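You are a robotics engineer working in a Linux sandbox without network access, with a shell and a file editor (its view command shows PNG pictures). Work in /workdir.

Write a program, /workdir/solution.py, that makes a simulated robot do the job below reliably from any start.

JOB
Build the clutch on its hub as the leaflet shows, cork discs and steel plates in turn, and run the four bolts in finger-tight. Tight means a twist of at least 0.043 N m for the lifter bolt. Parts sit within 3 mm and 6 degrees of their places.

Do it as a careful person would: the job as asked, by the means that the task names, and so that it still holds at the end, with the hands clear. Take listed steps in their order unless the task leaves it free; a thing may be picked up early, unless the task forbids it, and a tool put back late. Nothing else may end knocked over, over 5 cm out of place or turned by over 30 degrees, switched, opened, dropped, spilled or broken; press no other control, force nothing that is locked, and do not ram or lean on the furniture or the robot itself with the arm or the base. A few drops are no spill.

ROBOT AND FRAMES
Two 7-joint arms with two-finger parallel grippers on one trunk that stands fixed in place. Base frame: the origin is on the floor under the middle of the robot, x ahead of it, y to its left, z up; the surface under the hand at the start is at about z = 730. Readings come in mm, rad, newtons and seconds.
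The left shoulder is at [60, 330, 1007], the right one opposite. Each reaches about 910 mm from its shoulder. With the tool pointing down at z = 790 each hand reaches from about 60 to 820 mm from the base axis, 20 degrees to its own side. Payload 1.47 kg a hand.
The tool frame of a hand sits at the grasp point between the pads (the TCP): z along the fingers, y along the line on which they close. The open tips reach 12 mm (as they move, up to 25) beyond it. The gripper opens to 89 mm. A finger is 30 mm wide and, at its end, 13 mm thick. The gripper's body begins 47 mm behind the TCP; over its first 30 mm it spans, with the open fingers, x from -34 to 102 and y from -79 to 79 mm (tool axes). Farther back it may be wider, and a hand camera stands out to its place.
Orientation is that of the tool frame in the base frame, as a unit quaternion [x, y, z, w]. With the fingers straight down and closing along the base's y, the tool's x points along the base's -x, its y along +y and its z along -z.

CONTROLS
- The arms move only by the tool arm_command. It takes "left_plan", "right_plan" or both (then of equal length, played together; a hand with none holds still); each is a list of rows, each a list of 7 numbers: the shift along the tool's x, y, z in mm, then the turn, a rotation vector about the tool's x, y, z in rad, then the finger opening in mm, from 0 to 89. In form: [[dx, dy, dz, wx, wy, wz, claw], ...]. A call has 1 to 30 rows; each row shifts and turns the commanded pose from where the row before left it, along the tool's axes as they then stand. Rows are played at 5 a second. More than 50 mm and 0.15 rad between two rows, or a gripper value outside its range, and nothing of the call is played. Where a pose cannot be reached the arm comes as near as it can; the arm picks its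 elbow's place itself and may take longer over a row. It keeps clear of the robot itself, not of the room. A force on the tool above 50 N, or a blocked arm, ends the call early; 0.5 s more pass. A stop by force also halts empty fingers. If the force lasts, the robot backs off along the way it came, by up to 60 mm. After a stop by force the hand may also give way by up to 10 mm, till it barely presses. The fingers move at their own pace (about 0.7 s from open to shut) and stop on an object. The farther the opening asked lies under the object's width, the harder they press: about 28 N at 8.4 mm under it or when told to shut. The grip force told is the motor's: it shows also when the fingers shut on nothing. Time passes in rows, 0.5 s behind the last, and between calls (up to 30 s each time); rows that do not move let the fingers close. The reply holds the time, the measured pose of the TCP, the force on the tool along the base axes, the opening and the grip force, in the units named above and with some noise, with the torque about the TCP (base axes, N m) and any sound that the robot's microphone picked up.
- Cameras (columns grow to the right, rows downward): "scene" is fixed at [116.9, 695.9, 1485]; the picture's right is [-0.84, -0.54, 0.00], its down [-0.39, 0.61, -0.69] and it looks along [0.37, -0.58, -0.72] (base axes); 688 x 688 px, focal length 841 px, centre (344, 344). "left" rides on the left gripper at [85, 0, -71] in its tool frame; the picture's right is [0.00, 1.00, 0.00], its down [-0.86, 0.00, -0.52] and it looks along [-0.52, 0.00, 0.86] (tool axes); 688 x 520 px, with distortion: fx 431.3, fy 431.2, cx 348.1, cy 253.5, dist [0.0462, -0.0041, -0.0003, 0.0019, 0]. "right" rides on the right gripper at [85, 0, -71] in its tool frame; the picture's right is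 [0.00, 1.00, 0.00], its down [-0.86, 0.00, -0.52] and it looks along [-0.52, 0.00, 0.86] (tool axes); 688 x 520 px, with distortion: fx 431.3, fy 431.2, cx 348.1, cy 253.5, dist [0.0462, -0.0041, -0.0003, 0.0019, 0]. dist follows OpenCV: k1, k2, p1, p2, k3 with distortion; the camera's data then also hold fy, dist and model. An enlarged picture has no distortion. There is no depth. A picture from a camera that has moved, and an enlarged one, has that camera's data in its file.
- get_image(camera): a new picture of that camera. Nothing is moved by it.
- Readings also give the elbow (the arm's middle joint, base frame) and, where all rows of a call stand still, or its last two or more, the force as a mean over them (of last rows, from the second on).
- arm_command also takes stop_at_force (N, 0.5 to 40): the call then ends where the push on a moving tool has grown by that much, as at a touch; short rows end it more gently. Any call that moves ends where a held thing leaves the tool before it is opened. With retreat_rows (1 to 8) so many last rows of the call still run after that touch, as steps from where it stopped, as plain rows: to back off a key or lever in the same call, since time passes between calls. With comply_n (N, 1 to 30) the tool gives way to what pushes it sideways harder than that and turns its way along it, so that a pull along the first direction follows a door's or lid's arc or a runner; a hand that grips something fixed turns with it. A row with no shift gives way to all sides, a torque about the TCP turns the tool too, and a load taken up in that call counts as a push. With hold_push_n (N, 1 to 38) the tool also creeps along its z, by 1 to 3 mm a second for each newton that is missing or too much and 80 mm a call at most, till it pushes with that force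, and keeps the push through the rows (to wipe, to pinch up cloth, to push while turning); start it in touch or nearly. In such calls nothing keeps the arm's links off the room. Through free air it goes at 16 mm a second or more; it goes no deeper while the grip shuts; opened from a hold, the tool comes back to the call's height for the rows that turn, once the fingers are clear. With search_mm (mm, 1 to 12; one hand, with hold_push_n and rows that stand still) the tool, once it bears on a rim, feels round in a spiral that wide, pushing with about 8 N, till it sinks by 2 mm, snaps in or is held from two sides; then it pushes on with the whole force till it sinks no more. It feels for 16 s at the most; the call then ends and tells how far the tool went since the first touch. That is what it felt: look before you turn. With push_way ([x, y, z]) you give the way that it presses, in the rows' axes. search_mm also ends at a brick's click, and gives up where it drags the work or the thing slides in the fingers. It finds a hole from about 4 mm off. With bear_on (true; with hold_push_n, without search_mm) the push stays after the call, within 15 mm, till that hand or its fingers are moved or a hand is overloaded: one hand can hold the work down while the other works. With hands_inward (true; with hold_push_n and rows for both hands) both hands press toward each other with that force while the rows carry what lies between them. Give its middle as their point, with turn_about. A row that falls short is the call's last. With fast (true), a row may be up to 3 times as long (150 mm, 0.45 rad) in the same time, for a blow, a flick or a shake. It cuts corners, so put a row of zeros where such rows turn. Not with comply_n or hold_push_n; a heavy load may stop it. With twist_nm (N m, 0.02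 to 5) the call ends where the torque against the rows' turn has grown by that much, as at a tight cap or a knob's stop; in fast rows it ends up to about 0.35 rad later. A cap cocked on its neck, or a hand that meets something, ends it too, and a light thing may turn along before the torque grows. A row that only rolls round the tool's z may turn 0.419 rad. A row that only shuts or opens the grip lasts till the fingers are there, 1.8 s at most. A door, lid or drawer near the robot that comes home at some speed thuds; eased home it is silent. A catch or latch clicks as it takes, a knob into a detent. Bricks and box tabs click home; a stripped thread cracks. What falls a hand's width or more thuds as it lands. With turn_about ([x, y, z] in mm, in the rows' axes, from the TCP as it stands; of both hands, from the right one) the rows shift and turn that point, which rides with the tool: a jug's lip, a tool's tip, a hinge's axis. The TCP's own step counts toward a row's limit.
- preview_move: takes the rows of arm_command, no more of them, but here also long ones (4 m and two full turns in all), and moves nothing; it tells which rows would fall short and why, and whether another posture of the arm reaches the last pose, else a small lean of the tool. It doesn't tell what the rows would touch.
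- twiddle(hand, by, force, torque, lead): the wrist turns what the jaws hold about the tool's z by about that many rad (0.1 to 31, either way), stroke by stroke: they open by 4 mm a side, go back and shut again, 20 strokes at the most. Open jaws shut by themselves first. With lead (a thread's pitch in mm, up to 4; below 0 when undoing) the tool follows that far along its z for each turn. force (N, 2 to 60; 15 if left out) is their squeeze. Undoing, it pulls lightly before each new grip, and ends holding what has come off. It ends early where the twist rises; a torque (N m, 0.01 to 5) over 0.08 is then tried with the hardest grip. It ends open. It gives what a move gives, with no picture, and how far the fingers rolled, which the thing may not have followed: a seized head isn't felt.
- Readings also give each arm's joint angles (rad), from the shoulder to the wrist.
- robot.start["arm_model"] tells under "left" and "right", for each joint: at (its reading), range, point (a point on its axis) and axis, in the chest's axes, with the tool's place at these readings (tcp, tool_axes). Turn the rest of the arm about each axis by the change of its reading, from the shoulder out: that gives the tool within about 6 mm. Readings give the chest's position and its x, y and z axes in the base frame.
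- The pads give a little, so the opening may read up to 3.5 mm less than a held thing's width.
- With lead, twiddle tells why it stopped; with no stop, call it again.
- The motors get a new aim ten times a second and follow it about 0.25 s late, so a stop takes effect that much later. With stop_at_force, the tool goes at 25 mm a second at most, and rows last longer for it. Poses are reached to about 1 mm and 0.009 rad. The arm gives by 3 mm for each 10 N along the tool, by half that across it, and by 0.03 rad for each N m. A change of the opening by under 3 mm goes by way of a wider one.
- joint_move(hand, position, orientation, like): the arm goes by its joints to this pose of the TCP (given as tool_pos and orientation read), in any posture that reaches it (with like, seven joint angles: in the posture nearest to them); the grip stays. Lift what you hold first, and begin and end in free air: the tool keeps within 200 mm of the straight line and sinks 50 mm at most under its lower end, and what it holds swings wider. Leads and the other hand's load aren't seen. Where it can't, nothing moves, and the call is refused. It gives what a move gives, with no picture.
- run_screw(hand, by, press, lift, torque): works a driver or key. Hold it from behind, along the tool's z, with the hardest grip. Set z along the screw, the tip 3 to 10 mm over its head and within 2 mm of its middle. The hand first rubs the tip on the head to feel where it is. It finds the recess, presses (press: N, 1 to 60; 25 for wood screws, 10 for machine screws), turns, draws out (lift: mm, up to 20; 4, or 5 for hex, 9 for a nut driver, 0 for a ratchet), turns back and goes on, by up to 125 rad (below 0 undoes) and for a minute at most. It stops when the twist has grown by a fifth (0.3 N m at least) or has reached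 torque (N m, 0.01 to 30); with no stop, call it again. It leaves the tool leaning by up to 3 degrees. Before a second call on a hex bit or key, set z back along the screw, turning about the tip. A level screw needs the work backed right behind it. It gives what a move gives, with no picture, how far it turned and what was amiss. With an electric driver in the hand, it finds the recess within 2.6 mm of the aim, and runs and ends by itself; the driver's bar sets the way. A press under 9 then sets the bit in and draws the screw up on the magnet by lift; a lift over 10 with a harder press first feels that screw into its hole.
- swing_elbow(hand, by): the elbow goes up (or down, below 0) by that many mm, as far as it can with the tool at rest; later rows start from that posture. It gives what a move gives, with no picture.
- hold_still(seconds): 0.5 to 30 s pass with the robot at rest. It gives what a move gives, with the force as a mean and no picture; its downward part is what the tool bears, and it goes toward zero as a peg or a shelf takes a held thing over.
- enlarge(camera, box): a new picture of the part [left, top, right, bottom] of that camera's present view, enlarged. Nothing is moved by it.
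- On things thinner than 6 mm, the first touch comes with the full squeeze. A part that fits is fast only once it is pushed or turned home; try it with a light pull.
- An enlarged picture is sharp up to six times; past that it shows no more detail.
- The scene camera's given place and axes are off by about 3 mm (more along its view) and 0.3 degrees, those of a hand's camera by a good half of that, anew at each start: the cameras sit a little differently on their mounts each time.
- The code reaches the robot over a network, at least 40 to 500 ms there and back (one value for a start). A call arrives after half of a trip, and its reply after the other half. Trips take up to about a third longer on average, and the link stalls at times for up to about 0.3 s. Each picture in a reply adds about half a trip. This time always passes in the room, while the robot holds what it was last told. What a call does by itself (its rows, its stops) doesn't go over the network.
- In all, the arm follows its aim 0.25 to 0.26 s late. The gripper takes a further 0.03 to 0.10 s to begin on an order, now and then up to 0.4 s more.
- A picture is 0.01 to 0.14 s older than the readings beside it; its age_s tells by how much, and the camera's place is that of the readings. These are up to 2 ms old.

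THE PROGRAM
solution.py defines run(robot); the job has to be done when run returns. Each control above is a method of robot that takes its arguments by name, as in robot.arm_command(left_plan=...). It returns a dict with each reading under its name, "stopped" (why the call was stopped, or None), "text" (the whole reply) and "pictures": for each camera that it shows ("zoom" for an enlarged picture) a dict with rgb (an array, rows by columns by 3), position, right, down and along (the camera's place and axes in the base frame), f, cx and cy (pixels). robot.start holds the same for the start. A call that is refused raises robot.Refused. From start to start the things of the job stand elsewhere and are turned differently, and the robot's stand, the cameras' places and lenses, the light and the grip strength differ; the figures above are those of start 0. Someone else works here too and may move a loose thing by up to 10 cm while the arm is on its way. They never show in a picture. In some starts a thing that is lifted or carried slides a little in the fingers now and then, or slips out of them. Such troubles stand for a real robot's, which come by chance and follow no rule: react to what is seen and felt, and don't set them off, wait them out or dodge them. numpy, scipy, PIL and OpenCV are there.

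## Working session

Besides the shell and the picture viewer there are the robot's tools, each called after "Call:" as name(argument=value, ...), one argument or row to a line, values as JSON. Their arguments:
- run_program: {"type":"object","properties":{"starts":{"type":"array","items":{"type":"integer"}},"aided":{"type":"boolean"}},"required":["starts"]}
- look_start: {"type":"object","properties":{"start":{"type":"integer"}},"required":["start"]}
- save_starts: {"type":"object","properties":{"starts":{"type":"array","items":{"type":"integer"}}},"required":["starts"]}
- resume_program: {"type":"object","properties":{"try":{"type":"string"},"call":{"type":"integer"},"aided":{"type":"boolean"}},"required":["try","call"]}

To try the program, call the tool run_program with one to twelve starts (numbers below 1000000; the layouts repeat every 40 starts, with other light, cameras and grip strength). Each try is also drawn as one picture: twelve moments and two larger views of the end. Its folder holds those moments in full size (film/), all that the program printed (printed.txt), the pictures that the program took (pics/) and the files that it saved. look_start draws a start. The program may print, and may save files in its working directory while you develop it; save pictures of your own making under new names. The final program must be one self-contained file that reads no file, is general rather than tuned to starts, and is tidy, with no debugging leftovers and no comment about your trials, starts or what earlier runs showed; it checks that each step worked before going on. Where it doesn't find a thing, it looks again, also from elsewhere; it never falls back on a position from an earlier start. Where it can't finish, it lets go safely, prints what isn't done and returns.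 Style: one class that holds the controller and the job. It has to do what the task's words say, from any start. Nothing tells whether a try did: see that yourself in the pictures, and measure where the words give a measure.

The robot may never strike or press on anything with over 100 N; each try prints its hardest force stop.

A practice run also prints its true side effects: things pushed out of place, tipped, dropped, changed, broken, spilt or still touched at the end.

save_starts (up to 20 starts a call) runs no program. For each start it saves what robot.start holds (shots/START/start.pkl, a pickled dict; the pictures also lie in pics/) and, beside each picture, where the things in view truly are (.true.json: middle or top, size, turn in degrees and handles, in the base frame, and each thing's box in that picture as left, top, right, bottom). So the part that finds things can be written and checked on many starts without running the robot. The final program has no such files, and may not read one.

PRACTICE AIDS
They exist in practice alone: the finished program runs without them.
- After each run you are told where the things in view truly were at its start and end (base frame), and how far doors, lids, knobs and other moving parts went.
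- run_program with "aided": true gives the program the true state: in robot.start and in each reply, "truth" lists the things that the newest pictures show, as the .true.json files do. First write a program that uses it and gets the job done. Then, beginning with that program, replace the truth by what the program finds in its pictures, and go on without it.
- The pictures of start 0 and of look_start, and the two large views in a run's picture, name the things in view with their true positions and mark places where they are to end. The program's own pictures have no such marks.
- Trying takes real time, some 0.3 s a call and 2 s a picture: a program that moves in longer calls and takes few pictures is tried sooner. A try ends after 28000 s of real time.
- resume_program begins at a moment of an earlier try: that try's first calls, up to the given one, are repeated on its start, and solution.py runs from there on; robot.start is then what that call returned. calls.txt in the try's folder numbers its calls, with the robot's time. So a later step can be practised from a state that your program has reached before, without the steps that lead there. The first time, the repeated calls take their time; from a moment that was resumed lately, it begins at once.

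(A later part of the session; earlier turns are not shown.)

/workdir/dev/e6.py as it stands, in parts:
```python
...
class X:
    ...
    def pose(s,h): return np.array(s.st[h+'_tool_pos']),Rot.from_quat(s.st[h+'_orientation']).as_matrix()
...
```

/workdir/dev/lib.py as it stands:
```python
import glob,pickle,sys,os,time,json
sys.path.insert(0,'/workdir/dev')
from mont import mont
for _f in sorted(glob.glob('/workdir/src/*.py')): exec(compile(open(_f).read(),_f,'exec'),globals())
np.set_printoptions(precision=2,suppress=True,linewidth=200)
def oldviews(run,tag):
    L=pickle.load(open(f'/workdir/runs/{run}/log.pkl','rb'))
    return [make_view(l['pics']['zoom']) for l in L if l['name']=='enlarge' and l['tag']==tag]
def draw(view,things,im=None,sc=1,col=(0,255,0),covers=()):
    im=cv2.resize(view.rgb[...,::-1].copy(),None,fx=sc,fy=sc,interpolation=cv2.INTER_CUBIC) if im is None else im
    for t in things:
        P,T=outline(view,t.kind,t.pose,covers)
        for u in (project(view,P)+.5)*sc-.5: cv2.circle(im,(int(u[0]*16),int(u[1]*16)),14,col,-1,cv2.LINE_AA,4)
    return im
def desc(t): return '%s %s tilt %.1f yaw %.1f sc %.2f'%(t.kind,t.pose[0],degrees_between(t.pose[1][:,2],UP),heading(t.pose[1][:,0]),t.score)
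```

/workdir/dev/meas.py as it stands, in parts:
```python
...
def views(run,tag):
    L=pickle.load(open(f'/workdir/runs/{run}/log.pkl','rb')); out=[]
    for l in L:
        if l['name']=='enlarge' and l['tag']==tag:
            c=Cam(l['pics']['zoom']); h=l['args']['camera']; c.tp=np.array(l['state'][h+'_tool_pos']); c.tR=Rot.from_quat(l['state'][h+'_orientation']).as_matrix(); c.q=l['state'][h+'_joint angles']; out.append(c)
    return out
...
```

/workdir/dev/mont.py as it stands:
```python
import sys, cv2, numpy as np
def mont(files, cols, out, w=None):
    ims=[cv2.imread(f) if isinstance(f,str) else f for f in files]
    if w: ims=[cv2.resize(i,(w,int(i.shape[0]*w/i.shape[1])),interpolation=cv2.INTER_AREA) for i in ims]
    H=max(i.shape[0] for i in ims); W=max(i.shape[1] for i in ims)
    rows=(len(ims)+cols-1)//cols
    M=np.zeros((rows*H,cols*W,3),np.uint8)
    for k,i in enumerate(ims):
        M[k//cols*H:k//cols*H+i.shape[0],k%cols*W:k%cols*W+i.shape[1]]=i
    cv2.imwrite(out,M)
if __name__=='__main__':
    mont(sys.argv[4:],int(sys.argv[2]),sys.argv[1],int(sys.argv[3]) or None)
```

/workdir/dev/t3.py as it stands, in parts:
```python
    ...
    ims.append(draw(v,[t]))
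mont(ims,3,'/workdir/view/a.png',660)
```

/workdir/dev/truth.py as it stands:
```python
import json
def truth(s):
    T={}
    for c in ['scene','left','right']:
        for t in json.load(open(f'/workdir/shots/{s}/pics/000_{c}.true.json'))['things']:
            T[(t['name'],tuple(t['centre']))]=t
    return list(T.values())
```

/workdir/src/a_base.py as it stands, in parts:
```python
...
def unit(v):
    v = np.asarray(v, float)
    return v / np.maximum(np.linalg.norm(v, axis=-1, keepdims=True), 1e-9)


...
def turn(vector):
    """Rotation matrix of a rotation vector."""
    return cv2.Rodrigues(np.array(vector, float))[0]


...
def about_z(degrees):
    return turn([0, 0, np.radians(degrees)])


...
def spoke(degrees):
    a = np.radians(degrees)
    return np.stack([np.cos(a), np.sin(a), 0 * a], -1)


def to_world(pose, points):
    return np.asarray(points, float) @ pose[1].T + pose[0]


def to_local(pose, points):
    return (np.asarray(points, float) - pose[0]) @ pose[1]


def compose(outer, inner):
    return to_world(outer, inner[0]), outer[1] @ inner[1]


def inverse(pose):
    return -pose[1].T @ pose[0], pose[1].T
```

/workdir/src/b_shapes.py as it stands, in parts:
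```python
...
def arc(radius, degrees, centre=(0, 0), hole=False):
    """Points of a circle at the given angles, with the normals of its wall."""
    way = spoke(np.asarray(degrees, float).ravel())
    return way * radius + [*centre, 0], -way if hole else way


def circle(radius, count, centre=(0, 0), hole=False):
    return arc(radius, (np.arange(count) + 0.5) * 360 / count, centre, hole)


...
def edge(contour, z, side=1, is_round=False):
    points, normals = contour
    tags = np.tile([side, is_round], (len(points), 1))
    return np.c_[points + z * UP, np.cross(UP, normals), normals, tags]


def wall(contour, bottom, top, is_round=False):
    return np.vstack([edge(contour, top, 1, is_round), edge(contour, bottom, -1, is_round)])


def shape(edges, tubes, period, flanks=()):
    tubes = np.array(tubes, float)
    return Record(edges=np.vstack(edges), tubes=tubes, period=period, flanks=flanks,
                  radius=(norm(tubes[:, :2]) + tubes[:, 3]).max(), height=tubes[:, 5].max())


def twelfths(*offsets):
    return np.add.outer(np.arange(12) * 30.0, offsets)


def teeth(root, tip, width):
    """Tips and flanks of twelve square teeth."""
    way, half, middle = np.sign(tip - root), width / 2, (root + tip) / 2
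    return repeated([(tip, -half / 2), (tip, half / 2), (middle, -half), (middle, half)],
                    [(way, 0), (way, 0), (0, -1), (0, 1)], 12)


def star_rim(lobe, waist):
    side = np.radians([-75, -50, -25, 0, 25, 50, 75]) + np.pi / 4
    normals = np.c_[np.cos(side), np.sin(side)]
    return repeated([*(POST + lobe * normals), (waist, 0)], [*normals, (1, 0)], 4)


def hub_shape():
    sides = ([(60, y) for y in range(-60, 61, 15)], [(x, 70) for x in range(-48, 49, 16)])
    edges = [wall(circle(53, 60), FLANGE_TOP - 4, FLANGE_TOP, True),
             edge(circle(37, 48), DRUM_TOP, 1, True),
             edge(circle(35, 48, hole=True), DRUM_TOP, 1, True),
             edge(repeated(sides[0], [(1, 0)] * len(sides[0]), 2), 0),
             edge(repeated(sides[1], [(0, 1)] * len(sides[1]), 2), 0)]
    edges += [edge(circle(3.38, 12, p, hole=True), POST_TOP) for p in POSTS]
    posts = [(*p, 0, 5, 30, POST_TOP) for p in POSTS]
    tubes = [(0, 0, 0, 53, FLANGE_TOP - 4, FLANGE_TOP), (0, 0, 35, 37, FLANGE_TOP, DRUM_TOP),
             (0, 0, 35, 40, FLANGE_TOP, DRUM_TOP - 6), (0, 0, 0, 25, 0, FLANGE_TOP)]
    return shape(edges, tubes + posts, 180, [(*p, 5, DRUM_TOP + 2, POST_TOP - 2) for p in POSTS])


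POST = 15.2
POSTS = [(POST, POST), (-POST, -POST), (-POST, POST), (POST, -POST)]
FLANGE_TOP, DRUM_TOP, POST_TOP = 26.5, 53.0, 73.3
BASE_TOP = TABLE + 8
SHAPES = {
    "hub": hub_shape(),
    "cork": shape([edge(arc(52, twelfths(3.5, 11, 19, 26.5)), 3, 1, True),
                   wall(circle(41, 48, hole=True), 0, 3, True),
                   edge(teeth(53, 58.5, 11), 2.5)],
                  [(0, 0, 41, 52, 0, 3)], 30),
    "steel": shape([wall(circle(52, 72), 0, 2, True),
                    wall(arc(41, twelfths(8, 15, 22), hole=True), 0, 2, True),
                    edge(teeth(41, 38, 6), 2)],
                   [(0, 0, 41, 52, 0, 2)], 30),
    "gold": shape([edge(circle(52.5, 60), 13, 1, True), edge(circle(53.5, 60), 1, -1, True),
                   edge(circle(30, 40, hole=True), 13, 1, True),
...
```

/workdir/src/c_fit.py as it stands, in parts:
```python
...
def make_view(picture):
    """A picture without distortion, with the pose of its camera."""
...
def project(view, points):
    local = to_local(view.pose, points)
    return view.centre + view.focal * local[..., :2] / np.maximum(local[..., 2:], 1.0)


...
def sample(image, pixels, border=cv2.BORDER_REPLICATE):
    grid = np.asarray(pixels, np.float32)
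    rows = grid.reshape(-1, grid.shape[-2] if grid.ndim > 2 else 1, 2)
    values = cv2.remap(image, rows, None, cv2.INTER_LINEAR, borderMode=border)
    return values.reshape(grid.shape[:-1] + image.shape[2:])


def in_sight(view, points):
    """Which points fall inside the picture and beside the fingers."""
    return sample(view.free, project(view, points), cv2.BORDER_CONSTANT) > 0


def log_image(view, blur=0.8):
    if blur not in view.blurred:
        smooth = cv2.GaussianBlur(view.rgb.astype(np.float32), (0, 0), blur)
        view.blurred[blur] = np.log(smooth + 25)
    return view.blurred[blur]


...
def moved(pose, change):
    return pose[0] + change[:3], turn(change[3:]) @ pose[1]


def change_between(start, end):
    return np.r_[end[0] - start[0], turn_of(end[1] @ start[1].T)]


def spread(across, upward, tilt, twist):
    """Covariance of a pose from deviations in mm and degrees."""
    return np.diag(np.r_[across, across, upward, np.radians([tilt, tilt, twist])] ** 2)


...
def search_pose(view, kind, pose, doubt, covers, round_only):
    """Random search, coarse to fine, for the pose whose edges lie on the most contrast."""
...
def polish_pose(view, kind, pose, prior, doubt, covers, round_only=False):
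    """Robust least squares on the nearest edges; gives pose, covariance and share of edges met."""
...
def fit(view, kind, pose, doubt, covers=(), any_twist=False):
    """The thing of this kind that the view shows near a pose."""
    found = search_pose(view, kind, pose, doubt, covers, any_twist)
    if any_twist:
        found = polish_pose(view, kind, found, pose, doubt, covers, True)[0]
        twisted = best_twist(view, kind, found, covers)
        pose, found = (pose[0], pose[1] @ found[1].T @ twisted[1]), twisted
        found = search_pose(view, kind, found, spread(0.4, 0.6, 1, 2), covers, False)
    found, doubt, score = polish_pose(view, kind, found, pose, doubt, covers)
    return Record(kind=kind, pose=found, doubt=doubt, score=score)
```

```bash
cd /workdir && cat >> dev/lib.py <<'E'
def pklviews(run,tag=None):
    out=[]
    for c in pickle.load(open(f'/workdir/runs/{run}/views.pkl','rb')):
        if tag is None or c['tag']==tag:
            c['rgb']=cv2.imdecode(c['png'],1)[...,::-1]; v=make_view(c); v.raw=c; out.append(v)
    return out
E
python3 - <<'E'
import re
s=open('src/b_shapes.py').read()
s=s.replace('arc(52, twelfths(3.5','arc(50.7, twelfths(3.5').replace('circle(41, 48, hole=True)','circle(40.3, 48, hole=True)').replace('teeth(53, 58.5, 11)','teeth(52, 57, 11)').replace('circle(52, 72)','circle(51, 72)').replace('arc(41, twelfths(8','arc(40.5, twelfths(8').replace('teeth(41, 38, 6)','teeth(40.5, 37.5, 6)').replace('circle(52.5, 60), 13','circle(52, 60), 13').replace('circle(53.5, 60), 1,','circle(53, 60), 1,')
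open('src/b_shapes.py','w').write(s)
E
cat > dev/t4.py <<'E'
from lib import *
def bundle(kind,p,R0=np.eye(3)):
    V=pklviews('013_start0',kind); P=(np.array(p,float),R0)
    t=fit(V[0],kind,P,spread(2,2,5 if kind!='hub' else .3,3),any_twist=kind!='hub'); P=t.pose
    for d in (spread(2,2,3,3),spread(.8,.8,.6,.6),spread(.6,.6,.3,.3)):
        F=[fit(v,kind,P,d) for v in V]; C=np.array([change_between(P,f.pose) for f in F]); P=moved(P,np.median(C,0))
    ray=[(f.pose[0]-P[0])@unit(P[0]-v.pose[0]) for f,v in zip(F,V)]
    print(len(V),desc(Record(kind=kind,pose=P,score=np.mean([f.score for f in F]))),'sd',C.std(0)[:3],np.degrees(C.std(0)[3:]),'ray',np.mean(ray).round(2))
    return V,F,P
def section(V,F,r0,r1,z0,z1,ang=None,centres=((0,0),),s=20):
    r=np.arange(r0,r1,1/s); z=np.arange(z1,z0,-1/s); A=np.zeros((len(z),len(r)));n=0
    for v,f in zip(V,F):
        L=log_image(v); G=np.sqrt((cv2.Sobel(L,cv2.CV_32F,1,0)**2+cv2.Sobel(L,cv2.CV_32F,0,1)**2).sum(-1))/4; G=G/(G+.2)
        for c in centres:
          for a in (np.arange(3,360,7.) if ang is None else ang):
            P=r[None,:,None]*spoke(a)+z[:,None,None]*UP+[*c,0]; A+=sample(G,project(v,to_world(f.pose,P))); n+=1
    A/=n; im=cv2.applyColorMap((255*(A-A.min())/np.ptp(A)).astype(np.uint8),cv2.COLORMAP_INFERNO)
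    from scipy.ndimage import maximum_filter
    for i,j in zip(*np.where((A==maximum_filter(A,15))&(A>A.min()+.45*np.ptp(A)))):
        if 0<i<len(z)-1: print('   r %.2f z %.2f  %.2f'%(r[j],z[i],A[i,j])); cv2.circle(im,(int(j),int(i)),4,(0,255,0))
    return im
def face(V,F,z,x0,x1,y0,y1,sym,s=20):
    X,Y=np.meshgrid(np.arange(x0,x1,1/s),np.arange(y0,y1,1/s)); P=np.dstack([X,Y,0*X+z]); A=0;n=0
    for v,f in zip(V,F):
        for k in range(sym): A=A+sample(v.rgb.astype(np.float32),project(v,to_world(f.pose,P@about_z(360/sym*k).T))); n+=1
    im=(A/n)[...,::-1].astype(np.uint8).copy()
    for x in range(int(x0),int(x1)):
        cv2.line(im,(int((x-x0)*s),0),(int((x-x0)*s),8),(0,255,255))
        if x%5==0: cv2.putText(im,str(x),(int((x-x0)*s)-8,22),0,.4,(0,255,255))
    for y in range(int(y0),int(y1)):
        cv2.line(im,(0,int((y-y0)*s)),(8,int((y-y0)*s)),(0,255,255))
        if y%5==0: cv2.putText(im,str(y),(10,int((y-y0)*s)+4),0,.4,(0,255,255))
    return im
if __name__=='__main__':
    ims=[]
    V,F,P=bundle('cork',[503,240,743]); ims+=[section(V,F,36,60,-4,8,twelfths(11,19).ravel()),face(V,F,3,36,62,-12,12,12)]
    V,F,P=bundle('steel',[563,-309,740]); ims+=[section(V,F,34,56,-4,8,twelfths(11,19).ravel()),face(V,F,2,34,56,-12,12,12)]
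    V,F,P=bundle('gold',[418,-262,743]); ims+=[section(V,F,8,58,-3,17,s=12),face(V,F,4,0,34,0,34,4,15)]
    V,F,P=bundle('star',[493,38,739],about_z(3)); ims+=[section(V,F,2,16,-2,12,s=30),face(V,F,5,0,28,0,28,4)]
    V,F,P=bundle('hub',[430,-26,738]); ims+=[section(V,F,32,42,44,58,twelfths(0).ravel(),s=30),section(V,F,1,7,68,78,centres=POSTS,s=40),section(V,F,48,57,18,31,s=30),face(V,F,73.3,7,24,7,24,4,30)]
    mont(ims,4,'/workdir/view/a.png')
E
cd dev && python3 t4.py
```

```text
14 cork [503.62 239.77 739.96] tilt 0.1 yaw 7.8 sc 0.70 sd [1.32 1.21 0.9 ] [0.06 0.1  0.07] ray -0.66
   r 49.65 z 7.35  0.38
   r 52.00 z 5.35  0.36
   r 50.70 z 2.90  0.65
   r 40.70 z 2.65  0.67
   r 51.20 z 1.95  0.67
   r 40.05 z 1.80  0.73
   r 40.10 z 0.60  0.67
   r 51.65 z -2.05  0.41
   r 52.20 z -2.20  0.41
   r 39.50 z -2.40  0.39
11 steel [ 563.61 -308.38  744.12] tilt 6.3 yaw -9.9 sc 0.57 sd [1.29 1.16 0.85] [0.07 0.1  0.05] ray -0.75
   r 51.20 z 1.65  0.67
   r 40.25 z 1.40  0.73
   r 39.55 z -0.85  0.42
12 gold [ 418.91 -260.8   744.47] tilt 7.0 yaw -16.1 sc 0.44 sd [0.77 0.95 0.52] [0.07 0.06 0.02] ray -0.61
   r 23.75 z 16.67  0.29
   r 9.17 z 15.83  0.31
   r 31.08 z 13.83  0.37
   r 10.67 z 12.92  0.31
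   r 52.17 z 12.83  0.46
   r 29.83 z 12.17  0.52
   r 53.33 z 12.00  0.49
   r 10.92 z 11.83  0.31
   r 8.67 z 10.33  0.33
   r 29.08 z 8.92  0.35
   r 8.00 z 8.67  0.34
   r 27.00 z 8.25  0.35
   r 28.67 z 7.42  0.36
   r 27.92 z 5.75  0.36
   r 29.17 z 5.67  0.36
   r 31.58 z 5.42  0.32
   r 28.92 z 4.33  0.36
   r 11.25 z 3.08  0.50
   r 30.00 z 3.08  0.38
   r 8.00 z 2.25  0.33
   r 8.08 z -1.08  0.33
   r 31.67 z -1.25  0.33
14 star [493.58  37.91 739.03] tilt 0.9 yaw 3.3 sc 0.28 sd [0.49 0.53 0.22] [0.02 0.02 0.02] ray 0.06
   r 5.10 z 11.70  0.36
   r 6.10 z 11.70  0.35
   r 7.73 z 11.67  0.35
   r 2.37 z 11.63  0.36
   r 4.30 z 11.63  0.35
   r 9.13 z 11.43  0.32
   r 2.00 z 11.23  0.37
   r 7.80 z 11.00  0.35
   r 4.70 z 10.83  0.35
   r 2.00 z 10.07  0.38
   r 7.30 z 10.07  0.36
   r 2.73 z 9.43  0.40
   r 4.33 z 9.40  0.37
   r 7.80 z 9.03  0.36
   r 6.30 z 8.93  0.34
   r 7.23 z 8.90  0.37
   r 10.13 z 8.73  0.37
   r 6.33 z 8.47  0.34
   r 2.03 z 8.40  0.41
   r 7.80 z 8.40  0.37
   r 3.77 z 8.17  0.38
   r 10.73 z 8.00  0.36
   r 6.50 z 7.90  0.34
   r 8.93 z 7.83  0.35
   r 4.07 z 7.67  0.39
   r 9.83 z 7.63  0.35
   r 7.60 z 7.60  0.37
   r 7.90 z 7.23  0.37
   r 10.30 z 7.03  0.35
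   r 9.33 z 7.00  0.35
   r 11.17 z 6.97  0.35
   r 12.20 z 6.90  0.32
   r 4.07 z 6.63  0.40
   r 12.67 z 6.37  0.32
   r 3.37 z 6.20  0.39
   r 5.80 z 6.07  0.38
   r 9.80 z 5.97  0.34
   r 4.50 z 5.93  0.39
   r 7.93 z 5.90  0.38
   r 2.00 z 5.83  0.37
   r 12.03 z 5.77  0.34
   r 10.93 z 5.73  0.37
   r 6.57 z 5.23  0.40
   r 3.40 z 5.17  0.40
   r 9.17 z 5.13  0.33
   r 6.63 z 4.93  0.40
   r 5.37 z 4.87  0.40
   r 6.93 z 4.47  0.40
   r 7.63 z 4.17  0.40
   r 3.03 z 4.10  0.39
   r 7.37 z 4.07  0.40
   r 11.07 z 3.80  0.36
   r 5.90 z 3.57  0.42
   r 6.93 z 3.57  0.41
   r 4.33 z 3.37  0.41
   r 3.10 z 3.23  0.38
   r 11.13 z 3.13  0.36
   r 12.83 z 3.10  0.38
   r 6.70 z 2.90  0.42
   r 7.53 z 2.87  0.43
   r 12.93 z 2.60  0.38
   r 4.50 z 2.47  0.41
   r 5.40 z 2.27  0.45
   r 11.13 z 1.93  0.37
   r 7.37 z 1.87  0.45
   r 5.13 z 1.73  0.45
   r 12.53 z 1.73  0.36
   r 2.93 z 1.63  0.36
   r 13.17 z 1.43  0.36
   r 11.63 z 1.07  0.37
   r 6.23 z 0.97  0.41
   r 10.73 z 0.80  0.37
   r 13.07 z 0.80  0.37
   r 4.83 z 0.63  0.45
   r 11.60 z 0.47  0.37
   r 6.67 z 0.37  0.42
   r 2.00 z 0.33  0.38
   r 3.77 z 0.03  0.40
   r 6.60 z -0.10  0.42
   r 5.53 z -0.20  0.44
   r 10.57 z -0.23  0.37
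   r 13.30 z -0.23  0.37
   r 9.77 z -0.50  0.36
   r 4.30 z -0.63  0.42
   r 12.73 z -0.67  0.37
   r 10.17 z -0.83  0.36
   r 9.63 z -0.97  0.36
   r 11.07 z -1.40  0.37
   r 2.00 z -1.77  0.39
   r 3.13 z -1.80  0.39
   r 9.40 z -1.80  0.37
   r 4.03 z -1.87  0.45
   r 5.83 z -1.87  0.40
12 hub [429.87 -25.61 732.12] tilt 0.2 yaw 0.0 sc 0.63 sd [1.06 1.15 0.41] [0.24 0.28 0.04] ray 0.35
   r 35.77 z 57.97  0.43
   r 32.80 z 57.67  0.42
   r 35.83 z 57.17  0.43
   r 33.07 z 55.80  0.43
   r 36.03 z 55.63  0.43
   r 36.30 z 54.80  0.44
   r 33.30 z 54.60  0.42
   r 36.70 z 53.10  0.55
   r 35.00 z 53.07  0.59
   r 37.27 z 52.70  0.54
   r 33.80 z 51.80  0.58
   r 35.57 z 50.00  0.50
   r 38.00 z 49.23  0.42
   r 34.37 z 49.00  0.39
   r 37.53 z 48.90  0.44
   r 35.83 z 48.87  0.47
   r 37.87 z 46.77  0.45
   r 38.70 z 45.47  0.38
   r 1.00 z 76.80  0.54
   r 1.00 z 76.00  0.55
   r 4.52 z 73.20  0.61
   r 3.20 z 73.15  0.72
   r 5.20 z 71.77  0.46
   r 1.17 z 70.07  0.54
   r 52.97 z 26.80  0.59
```

View /workdir/view/a.png

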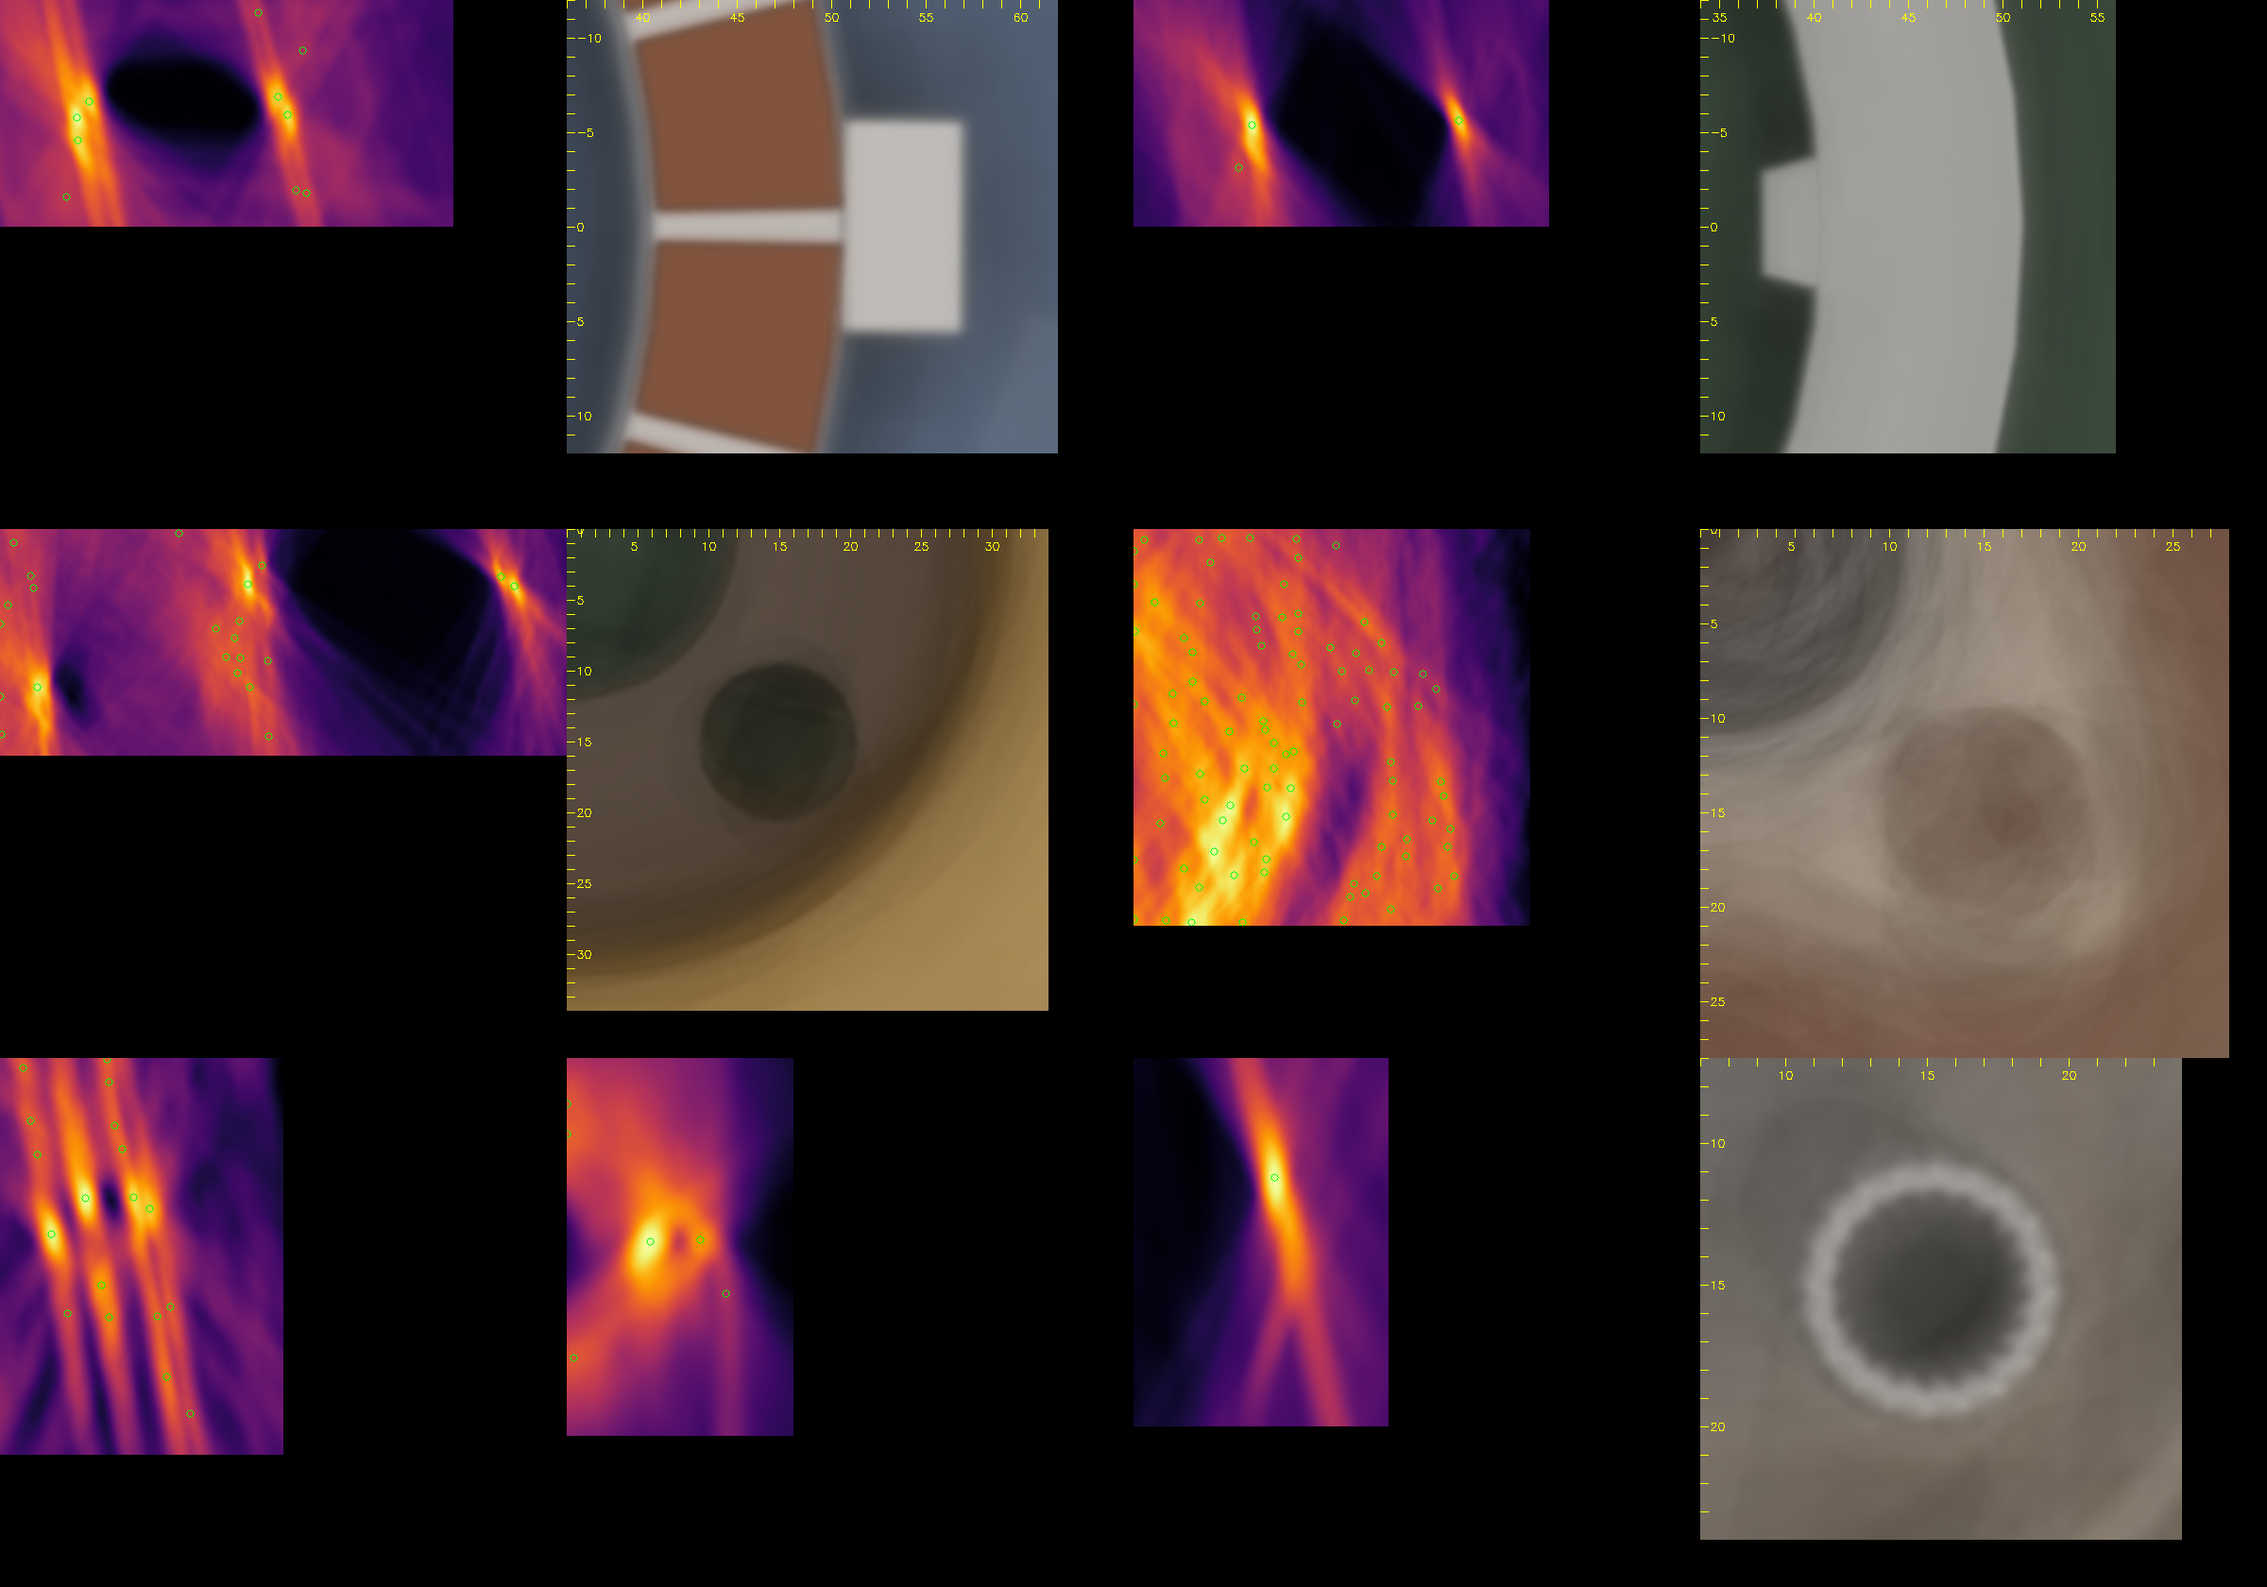

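```bash
cd /workdir && python3 - <<'E'
s=open('src/b_shapes.py').read()
a=s.index('    "cork": shape(')
s=s[:a]+'''    "cork": shape([edge(arc(50.7, twelfths(3.5, 11, 19, 26.5)), 3, 1, True),
                   edge(circle(40.7, 48, hole=True), 3, 1, True),
                   edge(circle(40.05, 48, hole=True), 2.1, 1, True),
                   edge(circle(40.05, 48, hole=True), 0.7, -1, True),
                   edge(teeth(52, 57, 11.2), 2.3)],
                  [(0, 0, 40.1, 51, 0, 3)], 30),
    "steel": shape([wall(circle(51.1, 72), 0, 2, True),
                    wall(arc(40.2, twelfths(8, 15, 22), hole=True), 0, 2, True),
                    edge(teeth(40.2, 37.3, 6.2), 2)],
                   [(0, 0, 40.2, 51.1, 0, 2)], 30),
    "gold": shape([edge(circle(52, 60), 13, 1, True), edge(circle(53.1, 60), 12, 1, True),
                   edge(circle(53.1, 60), 1, -1, True),
                   edge(circle(29.8, 40, hole=True), 12.6, 1, True),
                   edge(circle(11.3, 20, hole=True), 3.4, 1, True),
                   *[edge(circle(5.5, 12, p, hole=True), 3.6) for p in POSTS]],
                  [(0, 0, 29.3, 53, 0, 12.4), (0, 0, 11.3, 30, 0, 3.4)], 90),
    "star": shape([wall(star_rim(8.5, 19.5), 0, 5),
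                   edge(circle(10.7, 28), 8, 1, True), edge(circle(7.3, 20), 8, 1, True),
                   *[edge(circle(5.5, 12, p, hole=True), 5) for p in POSTS]],
                  [(0, 0, 5, 13, 0, 8), *[(*p, 5.5, 8.5, 0, 5) for p in POSTS]], 90),
}
'''
s=s.replace('POST = 15.2','POST = 14.85').replace('= 26.5, 53.0, 73.3','= 26.0, 51.8, 71.6').replace('circle(53, 60), FLANGE','circle(51.8, 60), FLANGE').replace('circle(37, 48), DRUM','circle(36.1, 48), DRUM').replace('circle(35, 48, hole=True), DRUM','circle(34.2, 48, hole=True), DRUM').replace('circle(3.38, 12','circle(3.15, 12').replace('[(60, y)','[(58.6, y)').replace('[(x, 70)','[(x, 68.4)').replace('(0, 0, 0, 53, FL','(0, 0, 0, 51.8, FL').replace('35, 37, FL','34.2, 36.1, FL').replace('35, 40, FL','34.2, 39, FL')
open('src/b_shapes.py','w').write(s)
s=open('src/c_fit.py').read()
s=s.replace('''        found = polish_pose(view, kind, found, pose, doubt, covers, True)[0]
''','''        found, rough, _ = polish_pose(view, kind, found, pose, doubt, covers, True)
''').replace("found = search_pose(view, kind, found, spread(0.4, 0.6, 1, 2), covers, False)","found = search_pose(view, kind, found, 2 * rough + spread(0.4, 0.6, 1, 1), covers, False)")
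open('src/c_fit.py','w').write(s)
E
cat > dev/t5.py <<'E'
from lib import *
from scipy.optimize import least_squares
from truth import truth
print([(t['name'][:5],t['centre'],t['tilt']) for t in truth(0) if t['name'][:4] in('star','gold','stee')])
parts={'left':{'cork':[503,240,743],'star':[493,38,739],'hub':[430,-26,738]},'right':{'steel':[563,-309,740],'gold':[418,-262,743]}}
S=[v for v in pklviews('012_start0') if v.raw['tag']=='quad']
out={}
for h,D in parts.items():
    obs=[];P0={}
    for k,p in D.items():
        V=pklviews('013_start0',k); F=[fit(v,k,(np.array(p,float),about_z({'cork':8,'steel':-10,'gold':-16,'star':3,'hub':0}[k])),spread(2,3,{'hub':.3,'star':8}.get(k,5),3)) for v in V]
        P=max(F,key=lambda f:f.score).pose; P0[k]=P
        far=[v for v in S if v.raw['hand']==h and in_sight(v,np.array(p)+spoke(np.arange(0,360,45.))*SHAPES[k].radius).all()] if k!='steel' else []
        F=[fit(v,k,P,spread(2,3,1,1)) for v in V+far]; print(k,len(V),len(far),np.round([f.score for f in F],2),desc(F[0]))
        obs+=[(k,v,f) for v,f in zip(V+far,F) if f.score>.4]; out[k]=list(zip(V,F))
    ks=list(D)
    def res(x):
        X=(x[:3],turn(x[3:6])); r=[]
        for k,v,f in obs:
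            i=6+7*ks.index(k); L=compose(inverse(v.pose),f.pose); W=compose(compose(v.pose,X),(L[0]*(1+x[i+6]),L[1])); d=change_between(moved(P0[k],x[i:i+6]),W)
            r.append(np.linalg.solve(np.linalg.cholesky(f.doubt+spread(.5,.5,.15,.15)),d))
        return np.concatenate(r)
    r=least_squares(res,np.zeros(6+7*len(ks)),loss='soft_l1',x_scale='jac'); x=r.x; sd=np.sqrt(np.diag(np.linalg.inv(r.jac.T@r.jac)))
    print(h,'mount',x[:3],sd[:3],np.degrees(x[3:6]),'rms',r.fun.reshape(-1,6).std(0))
    for j,k in enumerate(ks): i=6+7*j; print('  ',k,moved(P0[k],x[i:i+6])[0],'scale %.4f +- %.4f'%(1+x[i+6],sd[i+6]))
    for k,v,f in obs[::6]:
        T=v.raw['tcp']; print('   given mount',to_local(T,v.pose[0]))
from t4 import section,face
ims=[]
V,F=zip(*out['star']); ims+=[section(V,F,2,16,-2,12,s=30),face(V,F,5,0,28,0,28,4),face(V,F,8,0,28,0,28,4)]
V,F=zip(*out['gold']); ims+=[face(V,F,3.6,0,34,0,34,4,15),section(V,F,46,58,-3,17,s=25),section(V,F,3,8,-2,7,centres=POSTS,s=40)]
mont(ims,3,'/workdir/view/a.png')
E
sed -i 's/A.min()+.45\*np.ptp/A.min()+.7*np.ptp/' dev/t4.py; cd dev && python3 t5.py
```

```text
[('steel', [481.0, -411.0, 741.0], 12), ('steel', [370.0, -107.0, 738.0], 2), ('steel', [563.0, -309.0, 741.0], 6), ('gold ', [418.0, -262.0, 749.0], 8), ('star ', [493.0, 38.0, 743.0], 24)]
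cork 14 4 [0.85 0.77 0.77 0.79 0.79 0.8  0.82 0.86 0.78 0.76 0.75 0.82 0.76 0.84 0.83 0.76 0.44 0.74] cork [503.99 240.77 742.23] tilt 0.3 yaw 7.7 sc 0.85
star 14 4 [0.62 0.71 0.64 0.66 0.53 0.54 0.67 0.66 0.67 0.69 0.53 0.63 0.72 0.58 0.68 0.16 0.75 0.74] star [492.5   38.71 735.17] tilt 23.9 yaw 2.8 sc 0.62
hub 12 1 [0.8  0.74 0.71 0.64 0.67 0.79 0.76 0.75 0.73 0.76 0.65 0.8  0.81] hub [430.8  -24.35 737.5 ] tilt 0.1 yaw 0.1 sc 0.80
left mount [ 0.55  1.17 -0.25] [0.23 0.26 0.48] [-0.26  0.06 -0.  ] rms [1.26 1.23 1.06 0.54 0.71 0.38]
   cork [502.57 239.56 741.47] scale 1.0000 +- 0.0017
   star [490.3   37.25 738.22] scale 0.9948 +- 0.0023
   hub [429.26 -25.66 738.06] scale 0.9990 +- 0.0025
   given mount [ 84.36   0.24 -70.24]
   given mount [ 83.99  -0.31 -67.05]
   given mount [ 86.1   -1.17 -70.05]
   given mount [ 83.42  -0.67 -69.83]
   given mount [ 84.64  -0.3  -69.87]
   given mount [ 83.88   1.9  -69.88]
   given mount [ 83.14  -0.4  -69.33]
   given mount [ 86.18   0.92 -70.46]
steel 11 0 [0.8  0.69 0.76 0.62 0.65 0.77 0.7  0.71 0.68 0.67 0.87] steel [ 563.56 -308.4   745.54] tilt 6.1 yaw -10.5 sc 0.80
gold 12 1 [0.77 0.69 0.65 0.61 0.58 0.72 0.73 0.7  0.68 0.68 0.73 0.63 0.77] gold [ 418.24 -260.89  746.01] tilt 7.2 yaw -16.0 sc 0.77
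right mount [0.68 1.36 4.84] [0.49 0.38 0.85] [ 0.33  0.01 -0.01] rms [1.66 0.8  1.02 0.69 0.52 2.65]
   steel [ 562.89 -309.7   740.61] scale 0.9976 +- 0.0046
   gold [ 417.96 -261.49  742.91] scale 0.9920 +- 0.0036
   given mount [ 86.61  -1.03 -71.27]
   given mount [ 86.14   0.35 -70.78]
   given mount [ 83.9   -0.12 -72.1 ]
   given mount [ 85.19  -0.1  -70.75]
   r 5.43 z 8.20  0.66
   r 6.53 z 8.20  0.72
   r 10.93 z 8.20  0.69
   r 4.97 z 7.60  0.71
   r 10.47 z 7.50  0.79
   r 7.00 z 7.47  0.80
   r 51.64 z 13.56  0.61
   r 53.12 z 12.08  0.68
   r 5.47 z 3.42  0.67
```

View /workdir/view/a.png

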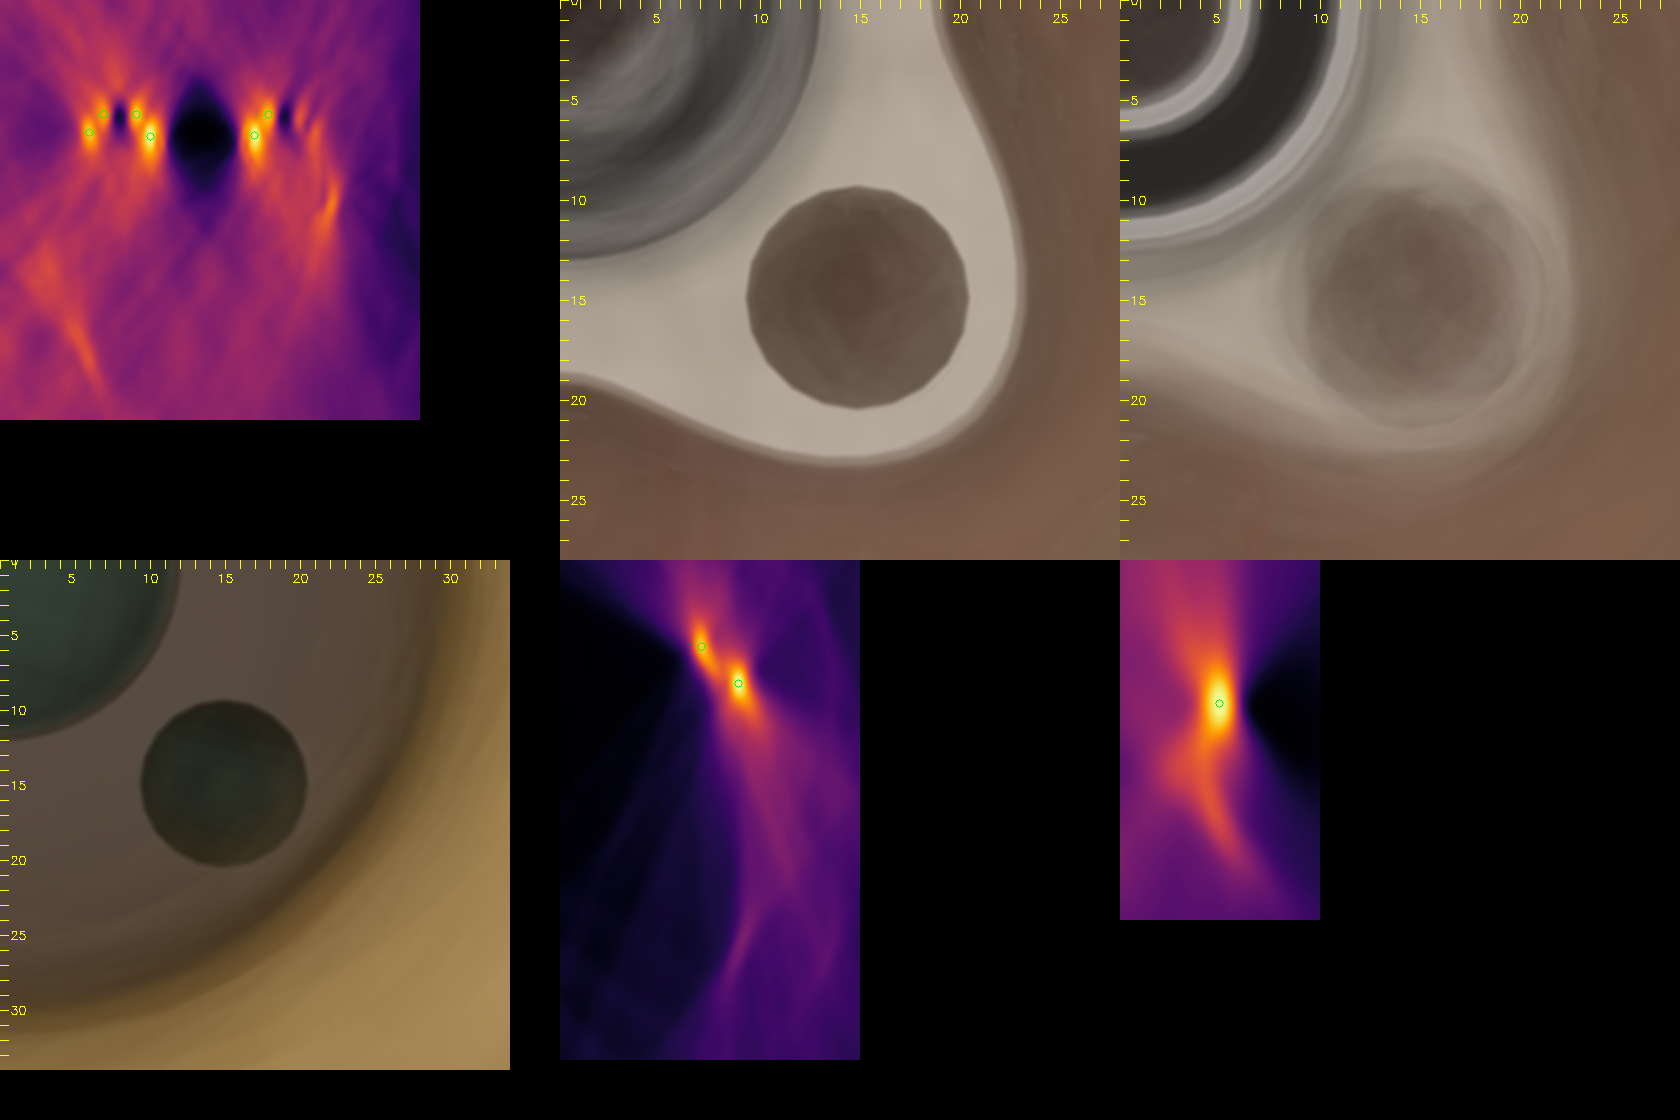

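```bash
cd /workdir && cat > dev/t6.py <<'E'
from lib import *
al=unit([-.5171,0,.8559]); MOUNT=(np.array([85,0,-71.]),np.array([[0,1,0],np.cross(al,[0,1,0]),al]).T)
X={'left':(np.array([.55,1.17,-.25]),turn(np.radians([-.26,.06,0]))),'right':(np.array([.68,1.36,4.84]),turn(np.radians([.33,0,0])))}
ims=[]
V=[v for v in pklviews('012_start0') if v.raw['tag']=='quad']
print(np.mean([compose(inverse(v.raw['tcp']),v.pose)[1] for v in V],0).round(4).tolist())
for h,i in (('right',6),('right',7),('left',22),('left',23)):
    v=V[i]; assert v.raw['hand']==h; v.pose=compose(MOUNT,X[h]); o=v.raw['opening']; s=1 if i%2 else -1; print(o)
    e=25.4-52.7+np.sqrt(52.7**2-(o/2-9.5)**2)
    im=cv2.resize((255*(v.rgb[...,::-1]/255)**.55).astype(np.uint8),None,fx=2,fy=2,interpolation=cv2.INTER_CUBIC)
    for w,y,z in ((15,0,e-1.2),(16,2,e),(16,7,e)):
        P=[(x,s*(o/2+y),zz) for x in(-w,w) for zz in np.arange(z-4,-20,-2.)]+[(x,s*(o/2+y),z) for x in np.arange(-w+4,w-3,2.)]
        for u in (project(v,np.array(P))+.5)*2-.5: cv2.circle(im,(int(u[0]*16),int(u[1]*16)),20,(0,255,0) if y else (0,0,255),-1,cv2.LINE_AA,4)
    ims.append(im[150:900,:800] if s<0 else im[150:900,-800:])
mont(ims,2,'/workdir/view/a.png')
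E
cd dev; python3 t6.py
```

```text
[[-0.0, -0.8557, -0.5175], [1.0, 0.0, -0.0], [0.0001, -0.5175, 0.8557]]
88.7
88.7
89.0
89.0
```

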